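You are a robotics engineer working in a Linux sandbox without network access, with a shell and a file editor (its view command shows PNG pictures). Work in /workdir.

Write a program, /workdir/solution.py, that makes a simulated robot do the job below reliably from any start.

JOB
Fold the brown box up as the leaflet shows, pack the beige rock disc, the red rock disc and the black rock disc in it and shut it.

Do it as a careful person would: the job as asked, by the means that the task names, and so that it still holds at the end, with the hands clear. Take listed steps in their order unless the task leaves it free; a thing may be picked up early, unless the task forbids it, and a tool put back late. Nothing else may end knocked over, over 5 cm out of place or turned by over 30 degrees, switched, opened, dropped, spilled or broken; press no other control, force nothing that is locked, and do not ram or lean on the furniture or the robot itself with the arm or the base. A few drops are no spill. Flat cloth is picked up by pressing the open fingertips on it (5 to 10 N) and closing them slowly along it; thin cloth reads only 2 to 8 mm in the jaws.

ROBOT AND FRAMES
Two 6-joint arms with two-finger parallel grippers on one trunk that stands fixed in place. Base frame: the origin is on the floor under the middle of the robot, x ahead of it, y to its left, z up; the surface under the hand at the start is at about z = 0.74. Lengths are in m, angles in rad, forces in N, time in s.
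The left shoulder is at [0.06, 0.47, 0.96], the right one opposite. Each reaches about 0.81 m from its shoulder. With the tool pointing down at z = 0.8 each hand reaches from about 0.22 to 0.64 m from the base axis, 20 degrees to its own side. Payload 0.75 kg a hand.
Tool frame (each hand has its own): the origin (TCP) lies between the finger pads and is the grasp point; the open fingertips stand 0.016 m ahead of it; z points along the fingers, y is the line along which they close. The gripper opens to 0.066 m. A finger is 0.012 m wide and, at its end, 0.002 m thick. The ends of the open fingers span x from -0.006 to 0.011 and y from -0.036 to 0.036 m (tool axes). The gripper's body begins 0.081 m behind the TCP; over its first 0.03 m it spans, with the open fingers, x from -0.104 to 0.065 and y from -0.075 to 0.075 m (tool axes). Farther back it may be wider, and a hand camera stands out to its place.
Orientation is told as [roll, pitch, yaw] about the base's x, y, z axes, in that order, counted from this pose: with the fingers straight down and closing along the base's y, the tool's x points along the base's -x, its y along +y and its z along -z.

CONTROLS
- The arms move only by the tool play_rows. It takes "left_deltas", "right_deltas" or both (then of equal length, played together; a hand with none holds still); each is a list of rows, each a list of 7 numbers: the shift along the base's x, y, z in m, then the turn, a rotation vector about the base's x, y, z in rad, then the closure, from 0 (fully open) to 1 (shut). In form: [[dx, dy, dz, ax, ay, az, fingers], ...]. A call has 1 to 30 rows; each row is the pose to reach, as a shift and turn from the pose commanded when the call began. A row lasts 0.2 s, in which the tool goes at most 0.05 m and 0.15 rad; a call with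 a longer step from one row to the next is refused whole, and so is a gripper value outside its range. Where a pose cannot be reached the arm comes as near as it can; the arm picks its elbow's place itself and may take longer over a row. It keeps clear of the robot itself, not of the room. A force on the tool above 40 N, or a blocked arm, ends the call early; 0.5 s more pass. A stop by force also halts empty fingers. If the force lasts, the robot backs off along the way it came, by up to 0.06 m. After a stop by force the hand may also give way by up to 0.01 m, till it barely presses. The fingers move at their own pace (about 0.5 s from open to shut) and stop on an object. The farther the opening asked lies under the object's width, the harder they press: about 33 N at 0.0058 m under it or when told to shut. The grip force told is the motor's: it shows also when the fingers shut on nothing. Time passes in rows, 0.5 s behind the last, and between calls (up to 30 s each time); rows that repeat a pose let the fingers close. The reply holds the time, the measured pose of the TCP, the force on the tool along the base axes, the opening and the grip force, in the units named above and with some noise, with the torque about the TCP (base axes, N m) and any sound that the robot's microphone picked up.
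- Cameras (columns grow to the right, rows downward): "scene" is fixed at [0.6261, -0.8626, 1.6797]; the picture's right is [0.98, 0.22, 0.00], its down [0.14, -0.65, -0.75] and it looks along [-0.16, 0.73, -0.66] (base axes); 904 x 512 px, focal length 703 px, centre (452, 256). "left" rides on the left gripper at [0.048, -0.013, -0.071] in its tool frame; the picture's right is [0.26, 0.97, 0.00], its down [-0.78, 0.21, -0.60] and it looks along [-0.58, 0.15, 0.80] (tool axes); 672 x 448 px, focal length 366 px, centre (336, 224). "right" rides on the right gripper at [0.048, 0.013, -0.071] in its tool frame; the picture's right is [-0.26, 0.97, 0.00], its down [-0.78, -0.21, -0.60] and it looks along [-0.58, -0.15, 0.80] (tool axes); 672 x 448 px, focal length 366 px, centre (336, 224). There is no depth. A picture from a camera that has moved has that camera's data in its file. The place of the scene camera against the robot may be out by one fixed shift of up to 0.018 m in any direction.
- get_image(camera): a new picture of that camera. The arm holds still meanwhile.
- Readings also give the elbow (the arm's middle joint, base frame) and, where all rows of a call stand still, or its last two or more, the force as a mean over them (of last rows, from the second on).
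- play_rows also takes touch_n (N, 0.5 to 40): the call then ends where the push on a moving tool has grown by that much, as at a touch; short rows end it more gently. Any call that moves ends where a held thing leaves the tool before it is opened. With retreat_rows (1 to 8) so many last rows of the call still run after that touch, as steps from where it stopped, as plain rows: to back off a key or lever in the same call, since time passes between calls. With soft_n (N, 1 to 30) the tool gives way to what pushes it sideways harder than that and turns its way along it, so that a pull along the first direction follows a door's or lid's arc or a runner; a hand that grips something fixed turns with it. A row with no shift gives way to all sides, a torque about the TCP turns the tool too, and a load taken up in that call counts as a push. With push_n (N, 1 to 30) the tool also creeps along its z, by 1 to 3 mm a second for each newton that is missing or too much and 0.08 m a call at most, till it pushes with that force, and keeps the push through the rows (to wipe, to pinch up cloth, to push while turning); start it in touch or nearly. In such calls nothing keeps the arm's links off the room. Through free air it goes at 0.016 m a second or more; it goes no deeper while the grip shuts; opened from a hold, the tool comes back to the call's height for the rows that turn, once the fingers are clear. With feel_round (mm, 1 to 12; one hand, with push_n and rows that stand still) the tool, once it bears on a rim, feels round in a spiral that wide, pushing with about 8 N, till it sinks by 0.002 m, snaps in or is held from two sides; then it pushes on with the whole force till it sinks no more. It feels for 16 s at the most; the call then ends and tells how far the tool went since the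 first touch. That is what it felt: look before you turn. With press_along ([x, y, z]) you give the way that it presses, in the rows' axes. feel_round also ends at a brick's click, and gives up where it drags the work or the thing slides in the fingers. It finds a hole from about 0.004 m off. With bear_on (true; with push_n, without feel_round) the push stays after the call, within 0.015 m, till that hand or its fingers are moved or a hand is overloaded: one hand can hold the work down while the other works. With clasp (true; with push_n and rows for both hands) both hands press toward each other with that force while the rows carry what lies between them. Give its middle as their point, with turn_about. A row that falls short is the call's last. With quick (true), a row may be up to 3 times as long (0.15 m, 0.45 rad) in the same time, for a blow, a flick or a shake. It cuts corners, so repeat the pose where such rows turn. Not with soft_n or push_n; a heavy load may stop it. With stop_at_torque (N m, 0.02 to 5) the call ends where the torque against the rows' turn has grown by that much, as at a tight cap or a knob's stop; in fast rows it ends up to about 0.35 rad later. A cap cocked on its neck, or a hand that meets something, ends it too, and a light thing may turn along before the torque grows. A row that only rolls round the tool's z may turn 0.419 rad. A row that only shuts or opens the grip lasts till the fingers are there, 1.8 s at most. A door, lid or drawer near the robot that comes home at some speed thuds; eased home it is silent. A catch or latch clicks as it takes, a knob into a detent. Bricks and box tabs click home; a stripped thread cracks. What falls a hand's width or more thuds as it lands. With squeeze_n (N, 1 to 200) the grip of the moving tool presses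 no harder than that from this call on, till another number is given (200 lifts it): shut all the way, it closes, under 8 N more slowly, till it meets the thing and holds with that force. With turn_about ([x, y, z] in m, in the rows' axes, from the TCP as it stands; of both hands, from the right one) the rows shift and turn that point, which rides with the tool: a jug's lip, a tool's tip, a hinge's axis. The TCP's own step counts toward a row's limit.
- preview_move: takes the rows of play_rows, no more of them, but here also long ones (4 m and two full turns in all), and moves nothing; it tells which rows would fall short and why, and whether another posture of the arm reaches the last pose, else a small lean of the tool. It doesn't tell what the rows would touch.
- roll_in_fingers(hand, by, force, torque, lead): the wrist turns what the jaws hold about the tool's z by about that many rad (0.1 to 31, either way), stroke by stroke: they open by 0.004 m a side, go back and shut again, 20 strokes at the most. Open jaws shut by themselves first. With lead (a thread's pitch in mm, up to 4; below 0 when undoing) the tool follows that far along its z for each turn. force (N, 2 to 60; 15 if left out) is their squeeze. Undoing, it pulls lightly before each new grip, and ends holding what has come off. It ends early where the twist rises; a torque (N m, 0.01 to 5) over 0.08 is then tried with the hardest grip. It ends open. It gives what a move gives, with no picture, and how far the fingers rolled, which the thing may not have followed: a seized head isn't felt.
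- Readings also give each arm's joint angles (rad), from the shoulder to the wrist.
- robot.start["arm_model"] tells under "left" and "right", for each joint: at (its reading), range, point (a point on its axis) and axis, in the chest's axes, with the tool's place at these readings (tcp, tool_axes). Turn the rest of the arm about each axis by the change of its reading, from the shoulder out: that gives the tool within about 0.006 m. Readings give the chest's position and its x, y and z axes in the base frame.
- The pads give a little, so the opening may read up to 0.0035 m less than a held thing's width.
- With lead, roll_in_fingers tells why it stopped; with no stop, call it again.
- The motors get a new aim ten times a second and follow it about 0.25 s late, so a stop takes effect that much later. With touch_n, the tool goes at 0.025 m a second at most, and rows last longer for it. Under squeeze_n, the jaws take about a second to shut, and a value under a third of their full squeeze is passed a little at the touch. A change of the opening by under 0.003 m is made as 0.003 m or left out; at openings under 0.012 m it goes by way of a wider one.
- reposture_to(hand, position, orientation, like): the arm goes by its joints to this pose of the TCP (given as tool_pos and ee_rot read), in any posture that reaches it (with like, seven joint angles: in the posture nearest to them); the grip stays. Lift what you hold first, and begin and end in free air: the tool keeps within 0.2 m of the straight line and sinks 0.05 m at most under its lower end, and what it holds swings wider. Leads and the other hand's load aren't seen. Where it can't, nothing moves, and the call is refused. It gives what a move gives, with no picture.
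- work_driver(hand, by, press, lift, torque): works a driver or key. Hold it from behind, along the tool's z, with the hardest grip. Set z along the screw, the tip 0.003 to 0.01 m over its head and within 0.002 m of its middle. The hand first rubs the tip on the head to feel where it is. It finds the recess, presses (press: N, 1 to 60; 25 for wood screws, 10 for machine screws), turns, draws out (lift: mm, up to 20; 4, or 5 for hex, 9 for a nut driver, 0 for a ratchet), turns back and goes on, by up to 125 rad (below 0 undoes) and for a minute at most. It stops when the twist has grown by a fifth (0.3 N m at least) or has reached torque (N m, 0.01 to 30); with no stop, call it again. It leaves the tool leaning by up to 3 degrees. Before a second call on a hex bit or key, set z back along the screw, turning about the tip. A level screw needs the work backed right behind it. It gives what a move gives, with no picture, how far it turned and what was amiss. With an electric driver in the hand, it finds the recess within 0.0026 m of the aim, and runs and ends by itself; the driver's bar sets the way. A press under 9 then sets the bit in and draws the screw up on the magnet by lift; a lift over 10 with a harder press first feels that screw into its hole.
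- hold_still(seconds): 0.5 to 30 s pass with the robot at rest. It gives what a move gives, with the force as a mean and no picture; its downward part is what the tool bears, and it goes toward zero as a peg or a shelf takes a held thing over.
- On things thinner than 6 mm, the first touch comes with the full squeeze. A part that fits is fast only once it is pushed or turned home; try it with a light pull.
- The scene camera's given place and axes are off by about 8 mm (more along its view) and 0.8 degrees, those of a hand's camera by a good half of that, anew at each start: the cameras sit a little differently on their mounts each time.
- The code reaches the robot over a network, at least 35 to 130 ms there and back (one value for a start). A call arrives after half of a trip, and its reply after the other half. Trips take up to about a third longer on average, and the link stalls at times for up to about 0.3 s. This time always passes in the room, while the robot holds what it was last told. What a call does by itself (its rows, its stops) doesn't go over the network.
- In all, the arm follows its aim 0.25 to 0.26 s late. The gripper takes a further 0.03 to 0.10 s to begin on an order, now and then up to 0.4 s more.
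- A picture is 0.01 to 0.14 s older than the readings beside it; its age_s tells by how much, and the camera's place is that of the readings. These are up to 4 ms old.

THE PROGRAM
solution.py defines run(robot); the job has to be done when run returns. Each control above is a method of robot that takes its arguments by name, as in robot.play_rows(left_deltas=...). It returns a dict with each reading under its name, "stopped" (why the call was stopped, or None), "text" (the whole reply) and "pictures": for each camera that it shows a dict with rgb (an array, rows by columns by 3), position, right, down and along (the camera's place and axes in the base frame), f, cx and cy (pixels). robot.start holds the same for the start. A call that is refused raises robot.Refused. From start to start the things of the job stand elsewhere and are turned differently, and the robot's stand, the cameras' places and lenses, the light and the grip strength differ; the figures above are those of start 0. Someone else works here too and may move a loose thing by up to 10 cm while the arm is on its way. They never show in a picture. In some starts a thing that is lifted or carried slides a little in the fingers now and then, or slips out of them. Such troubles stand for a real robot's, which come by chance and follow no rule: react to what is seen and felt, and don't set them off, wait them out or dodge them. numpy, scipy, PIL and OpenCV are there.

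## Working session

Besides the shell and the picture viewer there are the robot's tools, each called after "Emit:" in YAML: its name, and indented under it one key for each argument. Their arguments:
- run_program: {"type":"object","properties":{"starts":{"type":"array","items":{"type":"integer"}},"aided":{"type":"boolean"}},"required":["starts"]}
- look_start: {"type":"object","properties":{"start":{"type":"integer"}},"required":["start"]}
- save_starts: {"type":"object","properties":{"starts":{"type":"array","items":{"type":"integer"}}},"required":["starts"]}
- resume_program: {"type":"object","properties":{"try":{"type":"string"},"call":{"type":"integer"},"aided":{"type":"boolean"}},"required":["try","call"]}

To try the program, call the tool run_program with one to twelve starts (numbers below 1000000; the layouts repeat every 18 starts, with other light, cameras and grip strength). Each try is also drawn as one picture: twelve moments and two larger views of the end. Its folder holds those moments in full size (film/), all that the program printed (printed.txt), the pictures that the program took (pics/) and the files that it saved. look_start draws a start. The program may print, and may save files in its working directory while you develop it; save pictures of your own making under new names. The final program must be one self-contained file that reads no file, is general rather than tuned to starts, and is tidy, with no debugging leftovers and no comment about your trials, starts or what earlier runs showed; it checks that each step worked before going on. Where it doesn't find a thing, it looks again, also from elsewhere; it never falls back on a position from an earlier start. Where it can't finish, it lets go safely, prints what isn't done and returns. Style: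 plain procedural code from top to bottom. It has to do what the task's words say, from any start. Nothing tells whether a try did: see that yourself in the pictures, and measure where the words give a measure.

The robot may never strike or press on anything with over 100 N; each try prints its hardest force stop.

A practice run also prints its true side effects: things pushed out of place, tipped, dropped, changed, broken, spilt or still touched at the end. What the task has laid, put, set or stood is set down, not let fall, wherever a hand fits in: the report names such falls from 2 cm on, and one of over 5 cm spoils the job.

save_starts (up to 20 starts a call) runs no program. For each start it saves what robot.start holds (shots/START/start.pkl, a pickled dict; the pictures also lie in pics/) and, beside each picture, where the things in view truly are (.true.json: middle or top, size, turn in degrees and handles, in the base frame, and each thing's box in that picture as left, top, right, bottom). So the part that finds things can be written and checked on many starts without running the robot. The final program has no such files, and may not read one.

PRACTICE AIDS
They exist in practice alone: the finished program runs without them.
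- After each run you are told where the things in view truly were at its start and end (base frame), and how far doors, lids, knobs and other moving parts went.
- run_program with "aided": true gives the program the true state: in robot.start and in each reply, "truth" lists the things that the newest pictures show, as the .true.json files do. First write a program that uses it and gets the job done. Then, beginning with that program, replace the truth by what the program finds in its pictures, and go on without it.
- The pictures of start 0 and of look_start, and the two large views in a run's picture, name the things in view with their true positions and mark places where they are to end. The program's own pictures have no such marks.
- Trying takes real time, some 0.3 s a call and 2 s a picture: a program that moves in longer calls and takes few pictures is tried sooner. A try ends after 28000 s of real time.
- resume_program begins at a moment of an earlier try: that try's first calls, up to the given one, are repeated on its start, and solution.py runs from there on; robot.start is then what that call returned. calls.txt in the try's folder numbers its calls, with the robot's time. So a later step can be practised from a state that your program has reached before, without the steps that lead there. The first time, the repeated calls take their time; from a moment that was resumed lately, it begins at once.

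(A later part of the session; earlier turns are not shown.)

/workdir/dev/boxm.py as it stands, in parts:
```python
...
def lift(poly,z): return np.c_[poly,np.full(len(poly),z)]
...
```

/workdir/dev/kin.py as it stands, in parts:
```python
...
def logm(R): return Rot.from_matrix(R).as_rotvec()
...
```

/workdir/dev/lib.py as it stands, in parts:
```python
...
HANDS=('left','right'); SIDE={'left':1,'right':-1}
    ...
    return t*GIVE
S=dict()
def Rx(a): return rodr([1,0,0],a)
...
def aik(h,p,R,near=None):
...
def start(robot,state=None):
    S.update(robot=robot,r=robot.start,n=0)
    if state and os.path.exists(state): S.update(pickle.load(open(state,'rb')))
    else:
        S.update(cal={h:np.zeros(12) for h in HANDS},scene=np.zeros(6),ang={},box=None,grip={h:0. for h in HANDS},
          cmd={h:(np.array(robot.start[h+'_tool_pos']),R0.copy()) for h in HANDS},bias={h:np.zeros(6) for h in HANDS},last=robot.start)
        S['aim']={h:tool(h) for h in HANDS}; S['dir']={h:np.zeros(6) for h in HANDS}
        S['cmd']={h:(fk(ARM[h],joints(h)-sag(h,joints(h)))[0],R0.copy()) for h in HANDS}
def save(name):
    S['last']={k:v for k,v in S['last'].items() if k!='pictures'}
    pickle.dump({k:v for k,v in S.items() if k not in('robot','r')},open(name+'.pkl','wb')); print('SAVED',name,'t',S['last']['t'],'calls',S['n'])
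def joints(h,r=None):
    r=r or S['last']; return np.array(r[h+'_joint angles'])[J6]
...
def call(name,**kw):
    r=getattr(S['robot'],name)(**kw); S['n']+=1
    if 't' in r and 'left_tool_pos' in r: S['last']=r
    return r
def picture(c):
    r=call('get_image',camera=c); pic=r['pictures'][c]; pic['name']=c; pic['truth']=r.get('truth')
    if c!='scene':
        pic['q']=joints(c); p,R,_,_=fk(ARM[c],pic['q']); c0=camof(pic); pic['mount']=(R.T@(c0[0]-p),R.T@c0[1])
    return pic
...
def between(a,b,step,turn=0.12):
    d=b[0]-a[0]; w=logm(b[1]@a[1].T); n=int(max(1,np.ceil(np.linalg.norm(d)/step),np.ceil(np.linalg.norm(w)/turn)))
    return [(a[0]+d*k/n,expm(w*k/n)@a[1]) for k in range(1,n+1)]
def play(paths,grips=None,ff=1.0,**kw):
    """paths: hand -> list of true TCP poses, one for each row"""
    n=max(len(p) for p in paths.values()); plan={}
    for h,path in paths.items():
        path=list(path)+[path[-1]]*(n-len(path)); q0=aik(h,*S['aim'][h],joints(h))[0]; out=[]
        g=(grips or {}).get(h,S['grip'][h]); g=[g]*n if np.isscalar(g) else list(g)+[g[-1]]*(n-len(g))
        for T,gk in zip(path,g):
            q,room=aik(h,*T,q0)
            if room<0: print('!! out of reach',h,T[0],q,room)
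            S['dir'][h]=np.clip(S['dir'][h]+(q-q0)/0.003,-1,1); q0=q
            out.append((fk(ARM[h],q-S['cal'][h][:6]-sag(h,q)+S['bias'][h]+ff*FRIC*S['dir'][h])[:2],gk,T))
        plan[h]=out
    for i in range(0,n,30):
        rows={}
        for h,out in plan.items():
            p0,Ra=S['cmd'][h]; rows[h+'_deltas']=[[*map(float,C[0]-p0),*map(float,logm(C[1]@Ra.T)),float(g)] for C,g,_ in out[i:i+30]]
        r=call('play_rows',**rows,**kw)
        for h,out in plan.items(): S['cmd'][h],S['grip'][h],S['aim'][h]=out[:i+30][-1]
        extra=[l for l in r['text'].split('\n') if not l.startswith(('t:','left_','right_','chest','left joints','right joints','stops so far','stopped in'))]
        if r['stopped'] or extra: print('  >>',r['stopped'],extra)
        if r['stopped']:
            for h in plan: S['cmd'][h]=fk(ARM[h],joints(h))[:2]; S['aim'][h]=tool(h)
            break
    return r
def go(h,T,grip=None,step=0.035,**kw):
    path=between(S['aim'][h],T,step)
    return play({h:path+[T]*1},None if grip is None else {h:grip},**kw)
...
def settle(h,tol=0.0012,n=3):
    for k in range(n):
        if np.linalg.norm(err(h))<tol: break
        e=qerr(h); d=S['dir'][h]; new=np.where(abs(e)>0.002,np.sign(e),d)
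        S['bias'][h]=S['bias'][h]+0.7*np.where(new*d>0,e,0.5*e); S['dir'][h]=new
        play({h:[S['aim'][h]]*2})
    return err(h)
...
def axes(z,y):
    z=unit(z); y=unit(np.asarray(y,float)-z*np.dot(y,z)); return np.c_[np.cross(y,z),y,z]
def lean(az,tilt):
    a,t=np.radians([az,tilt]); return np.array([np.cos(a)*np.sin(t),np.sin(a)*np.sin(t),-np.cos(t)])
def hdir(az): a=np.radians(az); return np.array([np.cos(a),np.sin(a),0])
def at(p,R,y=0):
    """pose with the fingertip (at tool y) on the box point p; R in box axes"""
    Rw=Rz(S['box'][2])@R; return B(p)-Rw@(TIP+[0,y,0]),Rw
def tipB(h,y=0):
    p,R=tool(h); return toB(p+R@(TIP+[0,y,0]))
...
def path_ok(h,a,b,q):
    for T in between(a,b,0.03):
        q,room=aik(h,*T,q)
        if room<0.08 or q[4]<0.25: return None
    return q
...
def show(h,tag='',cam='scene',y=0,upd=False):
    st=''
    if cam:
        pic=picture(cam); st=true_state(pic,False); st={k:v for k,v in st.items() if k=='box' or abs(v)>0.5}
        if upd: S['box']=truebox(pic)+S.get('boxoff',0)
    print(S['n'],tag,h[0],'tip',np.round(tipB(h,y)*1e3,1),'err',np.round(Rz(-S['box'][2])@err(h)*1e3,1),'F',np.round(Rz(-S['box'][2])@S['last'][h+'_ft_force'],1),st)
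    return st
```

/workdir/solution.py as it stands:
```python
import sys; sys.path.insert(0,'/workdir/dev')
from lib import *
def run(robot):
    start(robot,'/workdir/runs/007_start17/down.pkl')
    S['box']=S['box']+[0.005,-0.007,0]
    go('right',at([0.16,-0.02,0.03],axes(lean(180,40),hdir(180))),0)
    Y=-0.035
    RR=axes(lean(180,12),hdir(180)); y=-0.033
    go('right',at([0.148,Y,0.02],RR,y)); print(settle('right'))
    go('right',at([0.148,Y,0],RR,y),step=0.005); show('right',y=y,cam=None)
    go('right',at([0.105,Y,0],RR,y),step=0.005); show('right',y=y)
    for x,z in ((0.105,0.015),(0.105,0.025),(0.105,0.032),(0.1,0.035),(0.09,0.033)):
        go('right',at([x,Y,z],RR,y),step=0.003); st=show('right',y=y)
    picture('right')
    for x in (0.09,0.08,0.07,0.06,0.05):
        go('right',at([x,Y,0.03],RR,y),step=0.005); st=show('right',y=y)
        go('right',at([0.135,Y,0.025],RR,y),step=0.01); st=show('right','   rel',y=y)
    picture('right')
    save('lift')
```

Emit:
resume_program:
  try: "runs/007_start17"
  call: 41
  aided: true

```text
start 17: the program ran to its end; ended at 106 s after 40 calls; force stops 0; side effects: disc box is still touched; picture: runs/011_start17/film.png
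truly, at the start (base frame, m): brown box middle [0.323, 0.096, 0.741], turned -53.0 degrees; rock disc middle [0.495, -0.156, 0.753], turned -60.0 degrees; brown box inside top [0.325, 0.097, 0.743], turned -53.0 degrees; rock disc middle [0.552, -0.099, 0.753], turned -45.0 degrees; rock disc middle [0.608, -0.043, 0.753], turned -30.0 degrees; brown box back wall middle [0.39, 0.147, 0.741], turned to -0.0 degrees (shut 90.0, open 0.0); brown box front wall middle [0.257, 0.046, 0.741], turned to -0.0 degrees (shut 90.0, open 0.0); brown box right side middle [0.395, 0.002, 0.741], turned to 0.0 degrees (shut 90.0, open 0.0); brown box wall top middle [0.237, 0.031, 0.741], turned to -0.0 degrees (shut 90.0, open 0.0); brown box right front ear middle [0.327, -0.049, 0.741], turned to -0.0 degrees (shut 90.0, open 0.0); brown box right back ear middle [0.461, 0.053, 0.741], turned to 0.0 degrees (shut 90.0, open 0.0); brown box left side middle [0.252, 0.19, 0.741], turned to 0.0 degrees (shut 90.0, open 0.0); brown box inner wall middle [0.218, 0.016, 0.741], turned to 0.0 degrees (shut 90.0, open 0.0); brown box lid middle [0.452, 0.194, 0.741], turned to -0.0 degrees (shut 90.0, open 0.0); brown box left back ear middle [0.318, 0.24, 0.741], turned to 0.0 degrees (shut 90.0, open 0.0); brown box left front ear middle [0.184, 0.138, 0.741], turned to -0.0 degrees (shut 90.0, open 0.0)
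truly, at the end (base frame, m): brown box middle [0.33, 0.089, 0.741], turned -52.0 degrees; rock disc middle [0.495, -0.156, 0.753], turned -60.0 degrees; brown box inside top [0.332, 0.09, 0.743], turned -52.0 degrees; rock disc middle [0.552, -0.099, 0.753], turned -45.0 degrees; rock disc middle [0.608, -0.043, 0.753], turned -30.0 degrees; brown box right side middle [0.403, -0.005, 0.742], turned to 0.9 degrees (shut 90.0, open 0.0); brown box right front ear middle [0.335, -0.057, 0.742], turned to 0.0 degrees (shut 90.0, open 0.0); brown box left side middle [0.258, 0.182, 0.742], turned to 0.0 degrees (shut 90.0, open 0.0); brown box front wall middle [0.264, 0.038, 0.742], turned to 0.0 degrees (shut 90.0, open 0.0); brown box back wall middle [0.396, 0.14, 0.742], turned to 0.0 degrees (shut 90.0, open 0.0); brown box left front ear middle [0.19, 0.13, 0.742], turned to 0.0 degrees (shut 90.0, open 0.0); brown box left back ear middle [0.323, 0.232, 0.742], turned to 0.0 degrees (shut 90.0, open 0.0); brown box wall top middle [0.245, 0.022, 0.742], turned to -0.0 degrees (shut 90.0, open 0.0); brown box right back ear middle [0.468, 0.046, 0.742], turned to 0.0 degrees (shut 90.0, open 0.0); brown box inner wall middle [0.225, 0.007, 0.742], turned to -0.0 degrees (shut 90.0, open 0.0); brown box lid middle [0.458, 0.187, 0.742], turned to -0.0 degrees (shut 90.0, open 0.0)
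truly, parts that move: brown box back wall turns from 90 (shut) to 0 (open) degrees: -0 at the start, -0 to -0 on the way, 0 at the end; brown box front wall turns from 90 (shut) to 0 (open) degrees: -0 at the start, -0 to -0 on the way, 0 at the end; brown box right side turns from 90 (shut) to 0 (open) degrees: 0 at the start, 0 to 9.1 on the way, 0.9 at the end; brown box wall top turns from 90 (shut) to 0 (open) degrees: -0 at the start, -0 to -0 on the way, -0 at the end; brown box right front ear turns from 90 (shut) to 0 (open) degrees: -0 at the start, -0 to -0 on the way, 0 at the end; brown box right back ear turns from 90 (shut) to 0 (open) degrees: 0 at the start, 0 to 0 on the way, 0 at the end; brown box left side turns from 90 (shut) to 0 (open) degrees: 0 at the start, 0 to 0 on the way, 0 at the end; brown box inner wall turns from 90 (shut) to 0 (open) degrees: 0 at the start, 0 to 0 on the way, -0 at the end
[ 0.001  -0.0003 -0.0006]
47  r tip [147.3 -33.5   4.4] err [-0.7  1.3  4.3] F [-0.5  0.2  2.3] 
49  r tip [140.  -33.3   0.1] err [34.8  4.2 -0.7] F [ 13.2 -18.9   9.1] {'box': [0.329, 0.089, 0.741, -53.0, 0]}
51  r tip [139.5 -31.1   7. ] err [34.1  5.8 -8.7] F [ 5.5  5.2 -5.6] {'box': [0.33, 0.09, 0.741, -52.0, 0], 'right side': 9.1}
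53  r tip [103.9 -36.   24.4] err [-1.2 -1.2 -0.7] F [ 0.2  0.3 -2.7] {'box': [0.33, 0.09, 0.741, -52.0, 0], 'right side': 0.8}
55  r tip [104.5 -36.4  30.6] err [-0.6 -1.6 -1.6] F [-1.   1.6 -3.6] {'box': [0.33, 0.089, 0.741, -52.0, 0], 'right side': 0.8}
57  r tip [101.4 -36.4  32.3] err [ 1.3 -1.5 -2.9] F [-0.4  2.3 -3.4] {'box': [0.33, 0.089, 0.741, -52.0, 0], 'right side': 0.8}
59  r tip [ 89.9 -35.7  34.3] err [-0.2 -0.7  1.1] F [ 3.1 -7.9  0.7] {'box': [0.33, 0.089, 0.741, -52.0, 0], 'right side': 0.8}
62  r tip [ 89.1 -34.   31.3] err [-1.   0.9  1.3] F [-0.5  3.5  1. ] {'box': [0.33, 0.089, 0.741, -52.0, 0], 'right side': 0.8}
64    rel r tip [134.8 -35.4  24.3] err [-0.2 -0.3 -0.8] F [-2.8  9.3 -2.8] {'box': [0.33, 0.089, 0.741, -52.0, 0], 'right side': 0.8}
66  r tip [ 81.3 -35.9  31.7] err [ 1.2 -0.8  1.6] F [ 3.5 -8.4  0.4] {'box': [0.33, 0.089, 0.741, -52.0, 0], 'right side': 0.8}
68    rel r tip [137.3 -37.8  23.4] err [ 2.2 -2.7 -1.8] F [-2.3  8.5 -3.5] {'box': [0.33, 0.089, 0.741, -52.0, 0], 'right side': 0.8}
70  r tip [ 71.3 -35.7  30.6] err [ 1.2 -0.7  0.5] F [ 3.6 -8.4  1.7] {'box': [0.33, 0.089, 0.741, -52.0, 0], 'right side': 0.8}
72    rel r tip [135.4 -34.6  23.5] err [ 0.4  0.4 -1.5] F [-2.7  9.5 -2.3] {'box': [0.33, 0.089, 0.741, -52.0, 0], 'right side': 0.8}
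74  r tip [ 70.2 -33.3  31.3] err [10.1  1.9  1.1] F [ 7.9 -9.2  1.8] {'box': [0.33, 0.089, 0.741, -52.0, 0], 'right side': 0.8}
76    rel r tip [137.  -37.2  25. ] err [ 1.9 -2.1 -0. ] F [-1.8  8.9 -2. ] {'box': [0.33, 0.089, 0.741, -52.0, 0], 'right side': 0.8}
78  r tip [ 69.8 -29.4  30.4] err [19.5  6.  -0. ] F [ 11.  -12.7   2.2] {'box': [0.33, 0.089, 0.741, -52.0, 0], 'right side': 0.9}
80    rel r tip [136.  -35.6  24.8] err [ 1.  -0.7 -0.2] F [-2.   6.3 -2.3] {'box': [0.33, 0.089, 0.741, -52.0, 0], 'right side': 0.9}
SAVED lift t 105.5 calls 81
```

```bash
cd /workdir; cat runs/007_start17/solution.py; ls runs/011_start17/pics | tail -30; python3 -c "
from PIL import Image
import glob
fs=sorted(glob.glob('runs/011_start17/pics/*scene.png'))
a=Image.open(fs[1]).crop((250,0,700,400)).resize((900,800));b=Image.open(fs[-2]).crop((250,0,700,400)).resize((900,800))
o=Image.new('RGB',(1800,800));o.paste(a,(0,0));o.paste(b,(900,0));o.save('v/a.png')"
```

```text
import sys; sys.path.insert(0,'/workdir/dev')
from lib import *
def show(h,tag='',cam='scene',y=0):
    print(tag,h,'tip',np.round(tipB(h,y)*1e3,1),'err',np.round(Rz(-S['box'][2])@err(h)*1e3,1),'F',np.round(Rz(-S['box'][2])@S['last'][h+'_ft_force'],1))
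    if cam: return true_state(picture(cam))
def run(robot):
    start(robot); survey(6); save('cal')
    RL=axes(lean(0,25),hdir(0)); RR=axes(lean(180,40),hdir(0))
    print(aik('left',*at([-0.03,0,0],RL)),aik('right',*at([0.15,-0.02,0],RR)),aik('right',*at([0.15,-0.02,0],axes(lean(180,40),hdir(180)))))
    go('left',at([-0.03,0,0.08],RL),1); go('left',at([-0.03,0,0.015],RL)); print(settle('left'))
    go('left',at([-0.03,0,-0.002],RL),step=0.006); show('left')
    if abs(aik('right',*at([0.15,-0.02,0],RR))[0][5])>2: RR=axes(lean(180,40),hdir(180))
    go('right',at([0.155,-0.02,0.1],RR),1); go('right',at([0.155,-0.02,0.012],RR)); print(settle('right'))
    go('right',at([0.155,-0.02,-0.002],RR),step=0.006); show('right')
    save('down')
    for x in (0.145,0.14,0.135,0.13,0.125):
        go('right',at([x,-0.02,-0.001],RR),step=0.005); show('right')
067_scene.json
067_scene.png
069_scene.json
069_scene.png
071_scene.json
071_scene.png
072_right.json
072_right.png
074_scene.json
074_scene.png
076_scene.json
076_scene.png
078_scene.json
078_scene.png
080_scene.json
080_scene.png
082_scene.json
082_scene.png
084_scene.json
084_scene.png
086_scene.json
086_scene.png
088_scene.json
088_scene.png
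090_scene.json
090_scene.png
092_scene.json
092_scene.png
093_right.json
093_right.png
```

View /workdir/v/a.png

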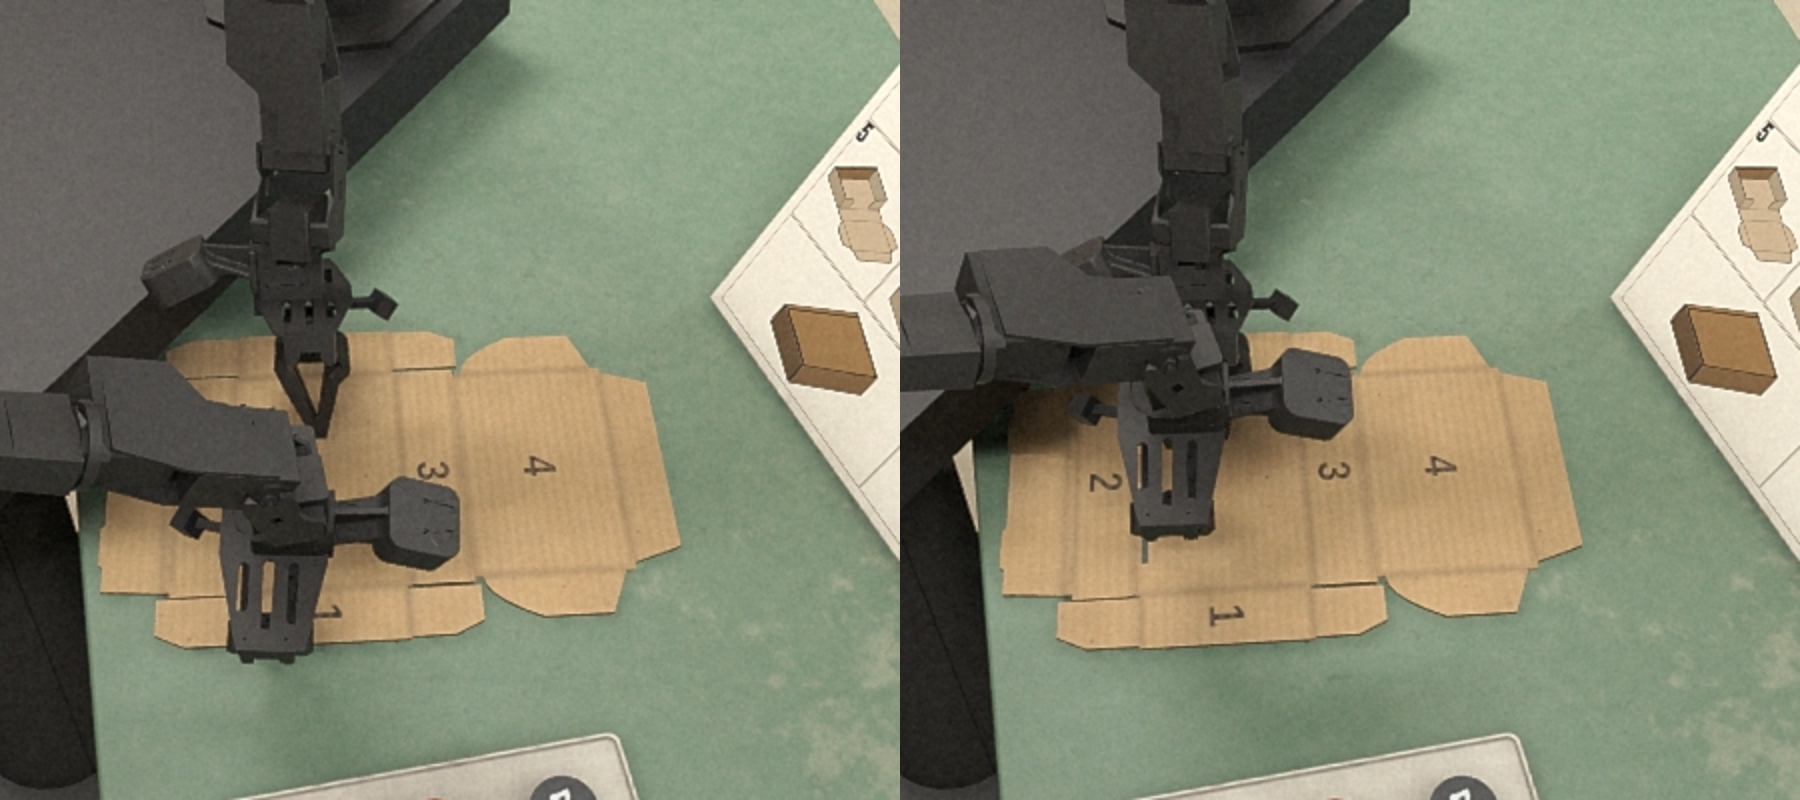

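```bash
cd /workdir; cat > solution.py <<'E'
import sys; sys.path.insert(0,'/workdir/dev')
from lib import *
def run(robot):
    start(robot,'/workdir/runs/007_start17/down.pkl')
    S['box']=S['box']+[0.005,-0.007,0]
    go('right',at([0.16,-0.02,0.03],axes(lean(180,40),hdir(180))),1)
    Y=-0.02
    for tilt,push,grip in ((30,0.05,1),(5,0.05,0)):
        RR=axes(lean(180,tilt),hdir(180)); y=-0.033*(1-grip)
        go('right',at([0.15,Y,0.02],RR,y),grip); settle('right')
        go('right',at([0.15,Y,-0.004],RR,y),step=0.005); show('right',y=y,cam=None)
        go('right',at([0.14-push,Y,-0.004],RR,y),step=0.005); show('right',y=y)
        top=0
        for z in np.arange(0.002,0.04,0.003):
            go('right',at([0.14-push,Y,z],RR,y),step=0.003); st=show('right','z %.0f'%(z*1e3),y=y)
            a=st.get('right side',0); print('      edge z %.1f'%(43.3*np.sin(np.radians(a))))
            if a<top-3 or tipB('right',y)[0]<0.112: break
            top=a
        go('right',at([0.16,Y,0.025],RR,y),step=0.01); st=show('right','rel',y=y)
        if st.get('right side',0)>5: break
    save('lift')
E
```

```text
(no output)
```

Emit:
resume_program:
  try: "runs/007_start17"
  call: 41
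  aided: true

```text
start 17: the program ran to its end; ended at 105 s after 52 calls; force stops 0; side effects: disc box is still touched; picture: runs/012_start17/film.png
truly, at the start (base frame, m): brown box middle [0.323, 0.096, 0.741], turned -53.0 degrees; rock disc middle [0.495, -0.156, 0.753], turned -60.0 degrees; brown box inside top [0.325, 0.097, 0.743], turned -53.0 degrees; rock disc middle [0.552, -0.099, 0.753], turned -45.0 degrees; rock disc middle [0.608, -0.043, 0.753], turned -30.0 degrees; brown box back wall middle [0.39, 0.147, 0.741], turned to -0.0 degrees (shut 90.0, open 0.0); brown box front wall middle [0.257, 0.046, 0.741], turned to -0.0 degrees (shut 90.0, open 0.0); brown box right side middle [0.395, 0.002, 0.741], turned to 0.0 degrees (shut 90.0, open 0.0); brown box wall top middle [0.237, 0.031, 0.741], turned to -0.0 degrees (shut 90.0, open 0.0); brown box right front ear middle [0.327, -0.049, 0.741], turned to -0.0 degrees (shut 90.0, open 0.0); brown box right back ear middle [0.461, 0.053, 0.741], turned to 0.0 degrees (shut 90.0, open 0.0); brown box left side middle [0.252, 0.19, 0.741], turned to 0.0 degrees (shut 90.0, open 0.0); brown box inner wall middle [0.218, 0.016, 0.741], turned to 0.0 degrees (shut 90.0, open 0.0); brown box lid middle [0.452, 0.194, 0.741], turned to -0.0 degrees (shut 90.0, open 0.0); brown box left back ear middle [0.318, 0.24, 0.741], turned to 0.0 degrees (shut 90.0, open 0.0); brown box left front ear middle [0.184, 0.138, 0.741], turned to -0.0 degrees (shut 90.0, open 0.0)
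truly, at the end (base frame, m): brown box middle [0.329, 0.089, 0.741], turned -52.0 degrees; rock disc middle [0.495, -0.156, 0.753], turned -60.0 degrees; brown box inside top [0.331, 0.09, 0.743], turned -52.0 degrees; rock disc middle [0.552, -0.099, 0.753], turned -45.0 degrees; rock disc middle [0.608, -0.043, 0.753], turned -30.0 degrees; brown box right side middle [0.4, -0.002, 0.753], turned to 30.7 degrees (shut 90.0, open 0.0); brown box right front ear middle [0.332, -0.054, 0.752], turned to 0.0 degrees (shut 90.0, open 0.0); brown box left side middle [0.257, 0.183, 0.742], turned to 0.0 degrees (shut 90.0, open 0.0); brown box front wall middle [0.264, 0.038, 0.742], turned to 0.0 degrees (shut 90.0, open 0.0); brown box back wall middle [0.395, 0.14, 0.742], turned to 0.0 degrees (shut 90.0, open 0.0); brown box right back ear middle [0.465, 0.049, 0.752], turned to 0.0 degrees (shut 90.0, open 0.0); brown box left front ear middle [0.19, 0.13, 0.742], turned to 0.0 degrees (shut 90.0, open 0.0); brown box left back ear middle [0.323, 0.233, 0.742], turned to 0.0 degrees (shut 90.0, open 0.0); brown box wall top middle [0.244, 0.023, 0.742], turned to -0.0 degrees (shut 90.0, open 0.0); brown box inner wall middle [0.225, 0.008, 0.742], turned to -0.0 degrees (shut 90.0, open 0.0); brown box lid middle [0.457, 0.188, 0.742], turned to -0.0 degrees (shut 90.0, open 0.0)
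truly, parts that move: brown box back wall turns from 90 (shut) to 0 (open) degrees: -0 at the start, -0 to -0 on the way, 0 at the end; brown box front wall turns from 90 (shut) to 0 (open) degrees: -0 at the start, -0 to -0 on the way, 0 at the end; brown box right side turns from 90 (shut) to 0 (open) degrees: 0 at the start, 0 to 64.9 on the way, 30.7 at the end; brown box wall top turns from 90 (shut) to 0 (open) degrees: -0 at the start, -0 to -0 on the way, -0 at the end; brown box right front ear turns from 90 (shut) to 0 (open) degrees: -0 at the start, -0 to -0 on the way, 0 at the end; brown box right back ear turns from 90 (shut) to 0 (open) degrees: 0 at the start, 0 to 0 on the way, 0 at the end; brown box left side turns from 90 (shut) to 0 (open) degrees: 0 at the start, 0 to 0 on the way, 0 at the end; brown box inner wall turns from 90 (shut) to 0 (open) degrees: 0 at the start, 0 to 0 on the way, -0 at the end
   edge z 0.6
59 rel r tip [163.2 -23.7  17.3] err [ 3.3 -3.5 -7.8] F [ 0.6  4.7 -4.1] {'box': [0.329, 0.089, 0.741, -53.0, 0], 'right side': 0.8}
63  r tip [149.1 -19.4  -0.1] err [-0.8  0.6  4. ] F [ 0.9 -2.6  9.6] 
65  r tip [139.9 -11.8  -0.7] err [49.9 11.7  2.4] F [ 15.8 -22.3  15.3] {'box': [0.329, 0.089, 0.741, -53.0, 0], 'right side': 0.9}
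67 z 2 r tip [140.1 -10.6  -0.1] err [49.9 12.2 -3.1] F [12.  -5.5 -2.3] {'box': [0.329, 0.089, 0.741, -52.0, 0], 'right side': 1.0}
      edge z 0.8
69 z 5 r tip [140.1 -10.6   0.2] err [49.9 12.1 -5.8] F [13.4 -7.1 -2.8] {'box': [0.329, 0.089, 0.741, -52.0, 0], 'right side': 1.7}
      edge z 1.3
71 z 8 r tip [140.3 -10.8   0.2] err [50.  11.8 -8.8] F [10.5 -2.7 -3.5] {'box': [0.329, 0.089, 0.741, -52.0, 0], 'right side': 2.5}
      edge z 1.9
73 z 11 r tip [140.2 -10.3   1.9] err [ 49.9  12.1 -10.1] F [ 9.5 -0.7 -3.9] {'box': [0.329, 0.089, 0.741, -52.0, 0], 'right side': 3.9}
      edge z 2.9
75 z 14 r tip [140.1 -10.1   4. ] err [ 49.8  12.4 -11.1] F [10.7 -0.1 -5.2] {'box': [0.329, 0.089, 0.741, -52.0, 0], 'right side': 6.6}
      edge z 5.0
77 z 17 r tip [138.9 -10.1   6. ] err [ 48.6  12.3 -12.1] F [ 9.6  1.7 -5.4] {'box': [0.329, 0.089, 0.741, -52.0, 0], 'right side': 9.2}
      edge z 6.9
79 z 20 r tip [138.8 -10.    8.8] err [ 48.5  12.5 -12.3] F [ 8.5  6.7 -5.4] {'box': [0.329, 0.089, 0.741, -52.0, 0], 'right side': 13.5}
      edge z 10.1
81 z 23 r tip [137.7 -10.3  12.8] err [ 47.4  12.  -11.2] F [ 8.5  2.6 -5.2] {'box': [0.329, 0.089, 0.741, -52.0, 0], 'right side': 19.3}
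      edge z 14.3
83 z 26 r tip [135.9 -10.   18. ] err [45.5 12.1 -9.1] F [ 8.2  0.3 -3.5] {'box': [0.329, 0.089, 0.741, -52.0, 0], 'right side': 26.1}
      edge z 19.0
85 z 29 r tip [133.3  -9.4  22.5] err [43.  12.6 -7.4] F [ 8.1  0.  -4. ] {'box': [0.329, 0.089, 0.741, -52.0, 0], 'right side': 32.0}
      edge z 22.9
87 z 32 r tip [130.1 -10.1  26.8] err [39.8 11.7 -6.1] F [ 8.3 -0.4 -2.6] {'box': [0.329, 0.089, 0.741, -52.0, 0], 'right side': 40.8}
      edge z 28.3
89 z 35 r tip [124.2 -10.1  33. ] err [34.  11.5 -2.7] F [ 5.2 -1.4  0.5] {'box': [0.33, 0.089, 0.741, -52.0, 0], 'right side': 52.7}
      edge z 34.4
91 z 38 r tip [116.5 -10.4  38.3] err [26.3 10.6 -0.2] F [ 3.2  6.1 -1.6] {'box': [0.33, 0.089, 0.741, -52.0, 0], 'right side': 64.9}
      edge z 39.2
93 rel r tip [160.9 -19.4  23. ] err [ 0.9  0.8 -2.1] F [-2.9 10.2 -3.2] {'box': [0.329, 0.089, 0.741, -52.0, 0], 'right side': 30.7}
SAVED lift t 105.3 calls 93
```

```bash
cd /workdir; head -16 runs/012_start17/printed.txt | cut -c1-170; cat > solution.py <<'E'
import sys; sys.path.insert(0,'/workdir/dev')
from lib import *
def run(robot):
    start(robot,'/workdir/runs/012_start17/lift.pkl')
    RR=axes(lean(180,50),hdir(180)); Y=-0.01
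    go('right',at([0.16,Y,0.02],RR),1); show('right'); 
    call('hold_still',seconds=20); show('right','20s')
    go('right',at([0.15,Y,0.012],RR)); settle('right')
    for x,z in ((0.112,0.02),(0.104,0.025),(0.098,0.028),(0.09,0.03),(0.082,0.03),(0.074,0.03),(0.066,0.03)):
        go('right',at([x,Y,z],RR),step=0.008); show('right','push')
        go('right',at([0.14,Y,0.02],RR),step=0.01); show('right','   rel')
    call('hold_still',seconds=20); show('right','20s')
    save('lift')
E
```

```text
47  r tip [150.5 -20.5   1.1] err [ 0.5 -0.5  5.1] F [ 2.6 -5.2  7.8] 
49  r tip [141.2  -5.6   0.2] err [51.3 13.8  4.3] F [12.3 -8.5 10. ] {'box': [0.329, 0.089, 0.741, -53.0, 0]}
51 z 2 r tip [140.6  -5.6   0.1] err [50.6 13.7 -1.8] F [ 8.9  5.5 -2.1] {'box': [0.329, 0.089, 0.741, -53.0, 0]}
      edge z 0.0
53 z 5 r tip [141.2  -5.3   0.9] err [51.2 14.  -4. ] F [ 8.5  7.  -4.7] {'box': [0.329, 0.089, 0.741, -53.0, 0]}
      edge z 0.0
55 z 8 r tip [141.4  -5.7   1.6] err [51.3 13.6 -6.2] F [10.4 10.3 -5.7] {'box': [0.329, 0.089, 0.741, -53.0, 0], 'right side': 2.2}
      edge z 1.7
57 z 11 r tip [ 87.3 -23.2   8.1] err [-2.8 -3.1 -2.9] F [-1.4  8.6 -4.3] {'box': [0.329, 0.089, 0.741, -53.0, 0], 'right side': 0.8}
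      edge z 0.6
59 rel r tip [163.2 -23.7  17.3] err [ 3.3 -3.5 -7.8] F [ 0.6  4.7 -4.1] {'box': [0.329, 0.089, 0.741, -53.0, 0], 'right side': 0.8}
63  r tip [149.1 -19.4  -0.1] err [-0.8  0.6  4. ] F [ 0.9 -2.6  9.6] 
65  r tip [139.9 -11.8  -0.7] err [49.9 11.7  2.4] F [ 15.8 -22.3  15.3] {'box': [0.329, 0.089, 0.741, -53.0, 0], 'right side': 0.9}
67 z 2 r tip [140.1 -10.6  -0.1] err [49.9 12.2 -3.1] F [12.  -5.5 -2.3] {'box': [0.329, 0.089, 0.741, -52.0, 0], 'right side': 1.0}
      edge z 0.8
69 z 5 r tip [140.1 -10.6   0.2] err [49.9 12.1 -5.8] F [13.4 -7.1 -2.8] {'box': [0.329, 0.089, 0.741, -52.0, 0], 'right side': 1.7}
```

Emit:
resume_program:
  try: "runs/012_start17"
  call: 93
  aided: true

```text
start 17: the program ran to its end; ended at 184 s after 38 calls; force stops 0; side effects: disc box is still touched; picture: runs/013_start17/film.png
truly, at the start (base frame, m): brown box middle [0.323, 0.096, 0.741], turned -53.0 degrees; rock disc middle [0.495, -0.156, 0.753], turned -60.0 degrees; brown box inside top [0.325, 0.097, 0.743], turned -53.0 degrees; rock disc middle [0.552, -0.099, 0.753], turned -45.0 degrees; rock disc middle [0.608, -0.043, 0.753], turned -30.0 degrees; brown box back wall middle [0.39, 0.147, 0.741], turned to -0.0 degrees (shut 90.0, open 0.0); brown box front wall middle [0.257, 0.046, 0.741], turned to -0.0 degrees (shut 90.0, open 0.0); brown box right side middle [0.395, 0.002, 0.741], turned to 0.0 degrees (shut 90.0, open 0.0); brown box wall top middle [0.237, 0.031, 0.741], turned to -0.0 degrees (shut 90.0, open 0.0); brown box right front ear middle [0.327, -0.049, 0.741], turned to -0.0 degrees (shut 90.0, open 0.0); brown box right back ear middle [0.461, 0.053, 0.741], turned to 0.0 degrees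 (shut 90.0, open 0.0); brown box left side middle [0.252, 0.19, 0.741], turned to 0.0 degrees (shut 90.0, open 0.0); brown box inner wall middle [0.218, 0.016, 0.741], turned to 0.0 degrees (shut 90.0, open 0.0); brown box lid middle [0.452, 0.194, 0.741], turned to -0.0 degrees (shut 90.0, open 0.0); brown box left back ear middle [0.318, 0.24, 0.741], turned to 0.0 degrees (shut 90.0, open 0.0); brown box left front ear middle [0.184, 0.138, 0.741], turned to -0.0 degrees (shut 90.0, open 0.0)
truly, at the end (base frame, m): brown box middle [0.33, 0.088, 0.741], turned -53.0 degrees; rock disc middle [0.503, -0.176, 0.753], turned -65.0 degrees; brown box inside top [0.331, 0.089, 0.743], turned -53.0 degrees; rock disc middle [0.552, -0.099, 0.753], turned -45.0 degrees; rock disc middle [0.609, -0.042, 0.753], turned -30.0 degrees; brown box right side middle [0.399, -0.003, 0.755], turned to 37.1 degrees (shut 90.0, open 0.0); brown box left side middle [0.258, 0.182, 0.742], turned to 0.0 degrees (shut 90.0, open 0.0); brown box right front ear middle [0.331, -0.055, 0.754], turned to 0.0 degrees (shut 90.0, open 0.0); brown box front wall middle [0.263, 0.037, 0.742], turned to 0.0 degrees (shut 90.0, open 0.0); brown box back wall middle [0.396, 0.138, 0.742], turned to 0.0 degrees (shut 90.0, open 0.0); brown box right back ear middle [0.464, 0.047, 0.754], turned to 0.0 degrees (shut 90.0, open 0.0); brown box left front ear middle [0.19, 0.13, 0.742], turned to 0.0 degrees (shut 90.0, open 0.0); brown box left back ear middle [0.324, 0.231, 0.742], turned to 0.0 degrees (shut 90.0, open 0.0); brown box wall top middle [0.244, 0.022, 0.742], turned to -0.0 degrees (shut 90.0, open 0.0); brown box inner wall middle [0.224, 0.007, 0.742], turned to -0.0 degrees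 (shut 90.0, open 0.0); disc tray middle [0.552, -0.099, 0.744], turned -45.0 degrees
truly, parts that move: brown box back wall turns from 90 (shut) to 0 (open) degrees: -0 at the start, -0 to -0 on the way, 0 at the end; brown box front wall turns from 90 (shut) to 0 (open) degrees: -0 at the start, -0 to -0 on the way, 0 at the end; brown box right side turns from 90 (shut) to 0 (open) degrees: 0 at the start, 0 to 76.3 on the way, 37.1 at the end; brown box wall top turns from 90 (shut) to 0 (open) degrees: -0 at the start, -0 to -0 on the way, -0 at the end; brown box right front ear turns from 90 (shut) to 0 (open) degrees: -0 at the start, -0 to -0 on the way, 0 at the end; brown box right back ear turns from 90 (shut) to 0 (open) degrees: 0 at the start, 0 to 0 on the way, 0 at the end; brown box left side turns from 90 (shut) to 0 (open) degrees: 0 at the start, 0 to 0 on the way, 0 at the end; brown box inner wall turns from 90 (shut) to 0 (open) degrees: 0 at the start, 0 to 0 on the way, -0 at the end
95  r tip [161.   -8.8  23.2] err [1.1 1.1 3.1] F [-0.5 -8.6  7.1] {'box': [0.33, 0.089, 0.741, -52.0, 0], 'right side': 27.6}
97 20s r tip [160.6  -7.9  23.3] err [0.8 2.  3.1] F [ 0.2 -1.8  6.6] {'box': [0.33, 0.089, 0.741, -52.0, 0], 'right side': 27.6}
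103 push r tip [130.5 -11.3   8.7] err [ 18.4  -1.4 -11.2] F [ 1.6 10.1 -4.5] {'box': [0.33, 0.088, 0.741, -52.0, 0], 'right side': 30.8}
105    rel r tip [150.3 -12.6  11.2] err [10.3 -2.6 -8.8] F [ 0.8 -2.1 -0.8] {'box': [0.33, 0.088, 0.741, -52.0, 0], 'right side': 30.8}
107 push r tip [128.2  -9.6  11.4] err [ 24.2   0.2 -13.5] F [ 3.7  3.5 -3.5] {'box': [0.33, 0.088, 0.741, -52.0, 0], 'right side': 34.8}
109    rel r tip [149.4 -11.6  10.3] err [ 9.4 -1.6 -9.6] F [-0.8 -8.   2.7] {'box': [0.33, 0.088, 0.741, -52.0, 0], 'right side': 30.8}
111 push r tip [124.9  -7.6  16. ] err [ 26.9   2.1 -11.9] F [ 3.7  5.  -2.5] {'box': [0.33, 0.088, 0.741, -52.0, 0], 'right side': 43.4}
113    rel r tip [149.2 -12.4  12.1] err [ 9.2 -2.4 -7.9] F [-0.5 -7.6  2.8] {'box': [0.33, 0.088, 0.741, -52.0, 0], 'right side': 30.8}
115 push r tip [116.8  -6.8  19.8] err [ 26.8   2.9 -10.1] F [ 3.3  3.9 -2.4] {'box': [0.33, 0.088, 0.741, -52.0, 0], 'right side': 55.8}
117    rel r tip [151.4 -10.8  11.5] err [11.4 -0.7 -8.5] F [ 0.1 -7.3  2.1] {'box': [0.33, 0.088, 0.741, -52.0, 0], 'right side': 30.8}
119 push r tip [111.2  -4.7  21. ] err [29.2  4.9 -8.9] F [ 4.4  7.7 -3. ] {'box': [0.33, 0.088, 0.741, -52.0, 0], 'right side': 63.0}
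121    rel r tip [149.6 -11.6  11. ] err [ 9.5 -1.6 -9. ] F [0.3 0.5 0.4] {'box': [0.33, 0.088, 0.741, -52.0, 0], 'right side': 31.8}
123 push r tip [109.7  -4.4  18.7] err [ 35.6   5.1 -11.1] F [6.5 0.6 0.6] {'box': [0.33, 0.088, 0.741, -52.0, 0], 'right side': 64.3}
125    rel r tip [148.5 -12.5  11.6] err [ 8.4 -2.5 -8.3] F [-0.6 -4.8  1.8] {'box': [0.33, 0.088, 0.741, -53.0, 0], 'right side': 33.2}
127 push r tip [104.7  -3.5  17.7] err [ 38.7   6.1 -12.1] F [ 6.7 -4.9 -0.1] {'box': [0.33, 0.088, 0.741, -53.0, 0], 'right side': 76.3}
129    rel r tip [148.7 -11.3  11.9] err [ 8.6 -1.4 -8. ] F [-1.9 -6.8  2.4] {'box': [0.33, 0.088, 0.741, -53.0, 0], 'right side': 37.1}
131 20s r tip [148.6 -10.8  11.1] err [ 8.6 -0.9 -8.9] F [-0.3 -2.4  1.3] {'box': [0.33, 0.088, 0.741, -53.0, 0], 'right side': 37.1}
SAVED lift t 183.8 calls 131
```

```bash
cd /workdir; cat > solution.py <<'E'
import sys; sys.path.insert(0,'/workdir/dev')
from lib import *
def run(robot):
    start(robot,'/workdir/runs/012_start17/lift.pkl')
    RR=axes(lean(180,25),hdir(180)); Y=-0.01
    pol=lambda a,r=0.032:np.array([0.0965+r*np.cos(np.radians(a)),Y,0.0013+r*np.sin(np.radians(a))])
    go('right',at([0.16,Y,0.02],RR),1); show('right'); 
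    go('right',at([0.14,Y,0.012],RR)); go('right',at([0.12,Y,0.014],RR)); show('right')
    for top in (80,100,120,140,160,175):
        off=np.zeros(3)
        play({'right':[at(pol(a),RR) for a in np.arange(30,top+1,10)]})
        for k in range(3):
            off=np.clip(off+pol(top)-tipB('right'),[-0.04,-0.02,-0.012],[0.04,0.02,0.012])
            go('right',at(pol(top)+off,RR),step=0.008)
        show('right','push %d'%top)
        play({'right':[at(pol(a,0.04),RR) for a in np.arange(top,25,-10)]+[at([0.14,Y,0.02],RR)]*2}); show('right','   rel')
    call('hold_still',seconds=20); show('right','20s')
    save('lift')
E
```

```text
(no output)
```

Emit:
resume_program:
  try: "runs/012_start17"
  call: 93
  aided: true

```text
start 17: the program ran to its end; ended at 189 s after 49 calls; force stops 0; side effects: disc box is still touched; picture: runs/014_start17/film.png
truly, at the start (base frame, m): brown box middle [0.323, 0.096, 0.741], turned -53.0 degrees; rock disc middle [0.495, -0.156, 0.753], turned -60.0 degrees; brown box inside top [0.325, 0.097, 0.743], turned -53.0 degrees; rock disc middle [0.552, -0.099, 0.753], turned -45.0 degrees; rock disc middle [0.608, -0.043, 0.753], turned -30.0 degrees; brown box back wall middle [0.39, 0.147, 0.741], turned to -0.0 degrees (shut 90.0, open 0.0); brown box front wall middle [0.257, 0.046, 0.741], turned to -0.0 degrees (shut 90.0, open 0.0); brown box right side middle [0.395, 0.002, 0.741], turned to 0.0 degrees (shut 90.0, open 0.0); brown box wall top middle [0.237, 0.031, 0.741], turned to -0.0 degrees (shut 90.0, open 0.0); brown box right front ear middle [0.327, -0.049, 0.741], turned to -0.0 degrees (shut 90.0, open 0.0); brown box right back ear middle [0.461, 0.053, 0.741], turned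 to 0.0 degrees (shut 90.0, open 0.0); brown box left side middle [0.252, 0.19, 0.741], turned to 0.0 degrees (shut 90.0, open 0.0); brown box inner wall middle [0.218, 0.016, 0.741], turned to 0.0 degrees (shut 90.0, open 0.0); brown box lid middle [0.452, 0.194, 0.741], turned to -0.0 degrees (shut 90.0, open 0.0); brown box left back ear middle [0.318, 0.24, 0.741], turned to 0.0 degrees (shut 90.0, open 0.0); brown box left front ear middle [0.184, 0.138, 0.741], turned to -0.0 degrees (shut 90.0, open 0.0)
truly, at the end (base frame, m): brown box middle [0.331, 0.089, 0.741], turned -52.0 degrees; rock disc middle [0.495, -0.156, 0.753], turned -60.0 degrees; brown box inside top [0.333, 0.09, 0.743], turned -52.0 degrees; rock disc middle [0.552, -0.099, 0.753], turned -45.0 degrees; rock disc middle [0.608, -0.043, 0.753], turned -30.0 degrees; brown box right side middle [0.391, 0.015, 0.763], turned to 93.6 degrees (shut 90.0, open 0.0); brown box right front ear middle [0.34, -0.048, 0.764], turned to -40.5 degrees (shut 90.0, open 0.0); brown box left side middle [0.258, 0.182, 0.742], turned to 0.0 degrees (shut 90.0, open 0.0); brown box front wall middle [0.266, 0.038, 0.742], turned to 0.0 degrees (shut 90.0, open 0.0); brown box back wall middle [0.397, 0.141, 0.742], turned to 0.0 degrees (shut 90.0, open 0.0); brown box right back ear middle [0.461, 0.05, 0.764], turned to -40.5 degrees (shut 90.0, open 0.0); brown box left front ear middle [0.191, 0.129, 0.742], turned to 0.0 degrees (shut 90.0, open 0.0); brown box left back ear middle [0.323, 0.233, 0.742], turned to 0.0 degrees (shut 90.0, open 0.0); brown box wall top middle [0.247, 0.022, 0.742], turned to -0.0 degrees (shut 90.0, open 0.0); brown box inner wall middle [0.228, 0.007, 0.742], turned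 to -0.0 degrees (shut 90.0, open 0.0); disc tray middle [0.552, -0.099, 0.744], turned -45.0 degrees
truly, parts that move: brown box back wall turns from 90 (shut) to 0 (open) degrees: -0 at the start, -0 to -0 on the way, 0 at the end; brown box front wall turns from 90 (shut) to 0 (open) degrees: -0 at the start, -0 to -0 on the way, 0 at the end; brown box right side turns from 90 (shut) to 0 (open) degrees: 0 at the start, 0 to 160.9 on the way, 93.6 at the end; brown box wall top turns from 90 (shut) to 0 (open) degrees: -0 at the start, -0 to -0 on the way, -0 at the end; brown box right front ear turns from 90 (shut) to 0 (open) degrees: -0 at the start, -78.5 to -0 on the way, -40.5 at the end; brown box right back ear turns from 90 (shut) to 0 (open) degrees: 0 at the start, -78.4 to 0 on the way, -40.5 at the end; brown box left side turns from 90 (shut) to 0 (open) degrees: 0 at the start, 0 to 0 on the way, 0 at the end; brown box inner wall turns from 90 (shut) to 0 (open) degrees: 0 at the start, 0 to 0 on the way, -0 at the end
95  r tip [162.1 -10.5  17.2] err [ 2.1 -0.4 -2.9] F [ 0.1 -2.3  2.3] {'box': [0.33, 0.089, 0.741, -52.0, 0], 'right side': 27.5}
98  r tip [135.7  -8.1  11.4] err [15.7  2.  -2.6] F [  5.2 -10.4   3.6] {'box': [0.33, 0.089, 0.741, -52.0, 0], 'right side': 27.8}
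103 push 80 r tip [ 99.1 -11.   35.2] err [14.4  3.   0.3] F [ 3.5 -2.7 -0.6] {'box': [0.33, 0.089, 0.741, -52.0, 0], 'right side': 91.1}
105    rel r tip [141.9  -7.6  21.1] err [2.  2.3 1.1] F [-0.7 -0.4  1.1] {'box': [0.33, 0.089, 0.741, -52.0, 0], 'right side': 48.2}
110 push 100 r tip [ 88.8 -11.7  32.1] err [16.   5.  -3.2] F [ 2.1  7.8 -0.9] {'box': [0.33, 0.089, 0.741, -52.0, 0], 'right side': 110.4}
112    rel r tip [142.5  -7.9  21.1] err [2.6 2.  1.1] F [-0.4  1.7  0.5] {'box': [0.33, 0.089, 0.741, -52.0, 0], 'right side': 58.1}
117 push 120 r tip [ 78.6 -10.2  29.3] err [18.   7.5 -1.3] F [ 0.3 11.7 -0.7] {'box': [0.33, 0.089, 0.741, -52.0, 0], 'right side': 127.4}
119    rel r tip [141.8  -8.5  20.3] err [1.9 1.4 0.3] F [0.  1.9 0.7] {'box': [0.33, 0.089, 0.741, -52.0, 0], 'right side': 68.8}
124 push 140 r tip [79.7 -6.4 21.1] err [36.9 16.6  0.2] F [ 5.1 12.2 -1.2] {'box': [0.33, 0.088, 0.741, -52.0, 0], 'right side': 136.1, 'right front ear': -3.2, 'right back ear': -3.2}
126    rel r tip [140.9  -8.3  21.1] err [0.9 1.6 1.1] F [-0.1 -3.4  1.5] {'box': [0.33, 0.088, 0.741, -52.0, 0], 'right side': 77.6, 'right front ear': -1.2, 'right back ear': -1.2}
131 push 160 r tip [73.6 -5.1 12.2] err [39.2 20.5 12. ] F [8.  8.7 6.5] {'box': [0.33, 0.089, 0.741, -52.0, 0], 'right side': 157.8, 'right front ear': -68.8, 'right back ear': -68.8}
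133    rel r tip [142.   -9.6  19.4] err [ 2.2  0.3 -0.6] F [-0.7  2.5  1.3] {'box': [0.33, 0.089, 0.741, -52.0, 0], 'right side': 88.6, 'right front ear': -32.8, 'right back ear': -32.8}
138 push 175 r tip [72.1 -3.4 13.1] err [31.1 24.2 21.1] F [4.3 9.1 9.3] {'box': [0.331, 0.09, 0.741, -51.0, 0], 'right side': 159.3, 'right front ear': -75.5, 'right back ear': -75.4}
140    rel r tip [140.8 -11.5  18. ] err [ 0.9 -1.5 -2. ] F [-0.3 -0.5  1.4] {'box': [0.331, 0.09, 0.741, -51.0, 0], 'right side': 93.6, 'right front ear': -40.5, 'right back ear': -40.5}
142 20s r tip [140.9 -12.4  15.8] err [ 1.  -2.3 -4.3] F [ 1.  -1.8  0.6] {'box': [0.331, 0.089, 0.741, -52.0, 0], 'right side': 93.6, 'right front ear': -40.5, 'right back ear': -40.5}
SAVED lift t 188.4 calls 142
```

```bash
cd /workdir; python3 - <<'E'
import re
s=open('dev/lib.py').read()
s=s.replace("""        extra=[l for l""","""        if not r['stopped']:
            for h in HANDS: LOG.append((h,aik(h,*S['cmd'][h],joints(h))[0],joints(h),np.r_[r[h+'_ft_force'],r[h+'_torque']]))
        extra=[l for l""").replace("S=dict()","S=dict(); LOG=[]")
open('dev/lib.py','w').write(s)
E
cat > solution.py <<'E'
import sys; sys.path.insert(0,'/workdir/dev')
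from lib import *
def run(robot):
    start(robot,'/workdir/runs/007_start17/cal.pkl')
    rng=np.random.default_rng(0)
    # plate probe
    for h,y in (('left',0.3),('left',0.15),('left',0.0)):
        p0,Ra=S['cmd'][h]
        for x in (0.28,0.25,0.22,0.19,0.16):
            rows=[[*map(float,np.array([0.36,y,0.79])-p0),*map(float,logm(R0@Ra.T)),0.],[*map(float,np.array([x,y,0.79])-p0),*map(float,logm(R0@Ra.T)),0.]]
            r=call('preview_move',**{h+'_deltas':rows}); print(h,x,y,r['text'][:300])
    for k in range(25):
        T={}
        for h in HANDS:
            while True:
                p=np.array([rng.uniform(.33,.5),SIDE[h]*rng.uniform(.15,.3),rng.uniform(.88,1.0)]); R=rpy(rng.uniform(-.5,.5,3))
                if path_ok(h,S['aim'][h],(p,R),joints(h)) is not None: break
            T[h]=between(S['aim'][h],(p,R),0.035)+[(p,R)]*3
        play(T)
    pickle.dump(LOG,open('log.pkl','wb'))
    go('left',at([-0.1,0.05,0.1],axes(lean(0,0),hdir(0))),0)
    pics=[picture('scene')]
    go('left',at([-0.1,0.05,0.1],axes(lean(0,0),hdir(90))),0)
    pics+=[picture('scene')]; 
    save('g')
    for h in HANDS: print(h,joints(h))
E
```

```text
(no output)
```

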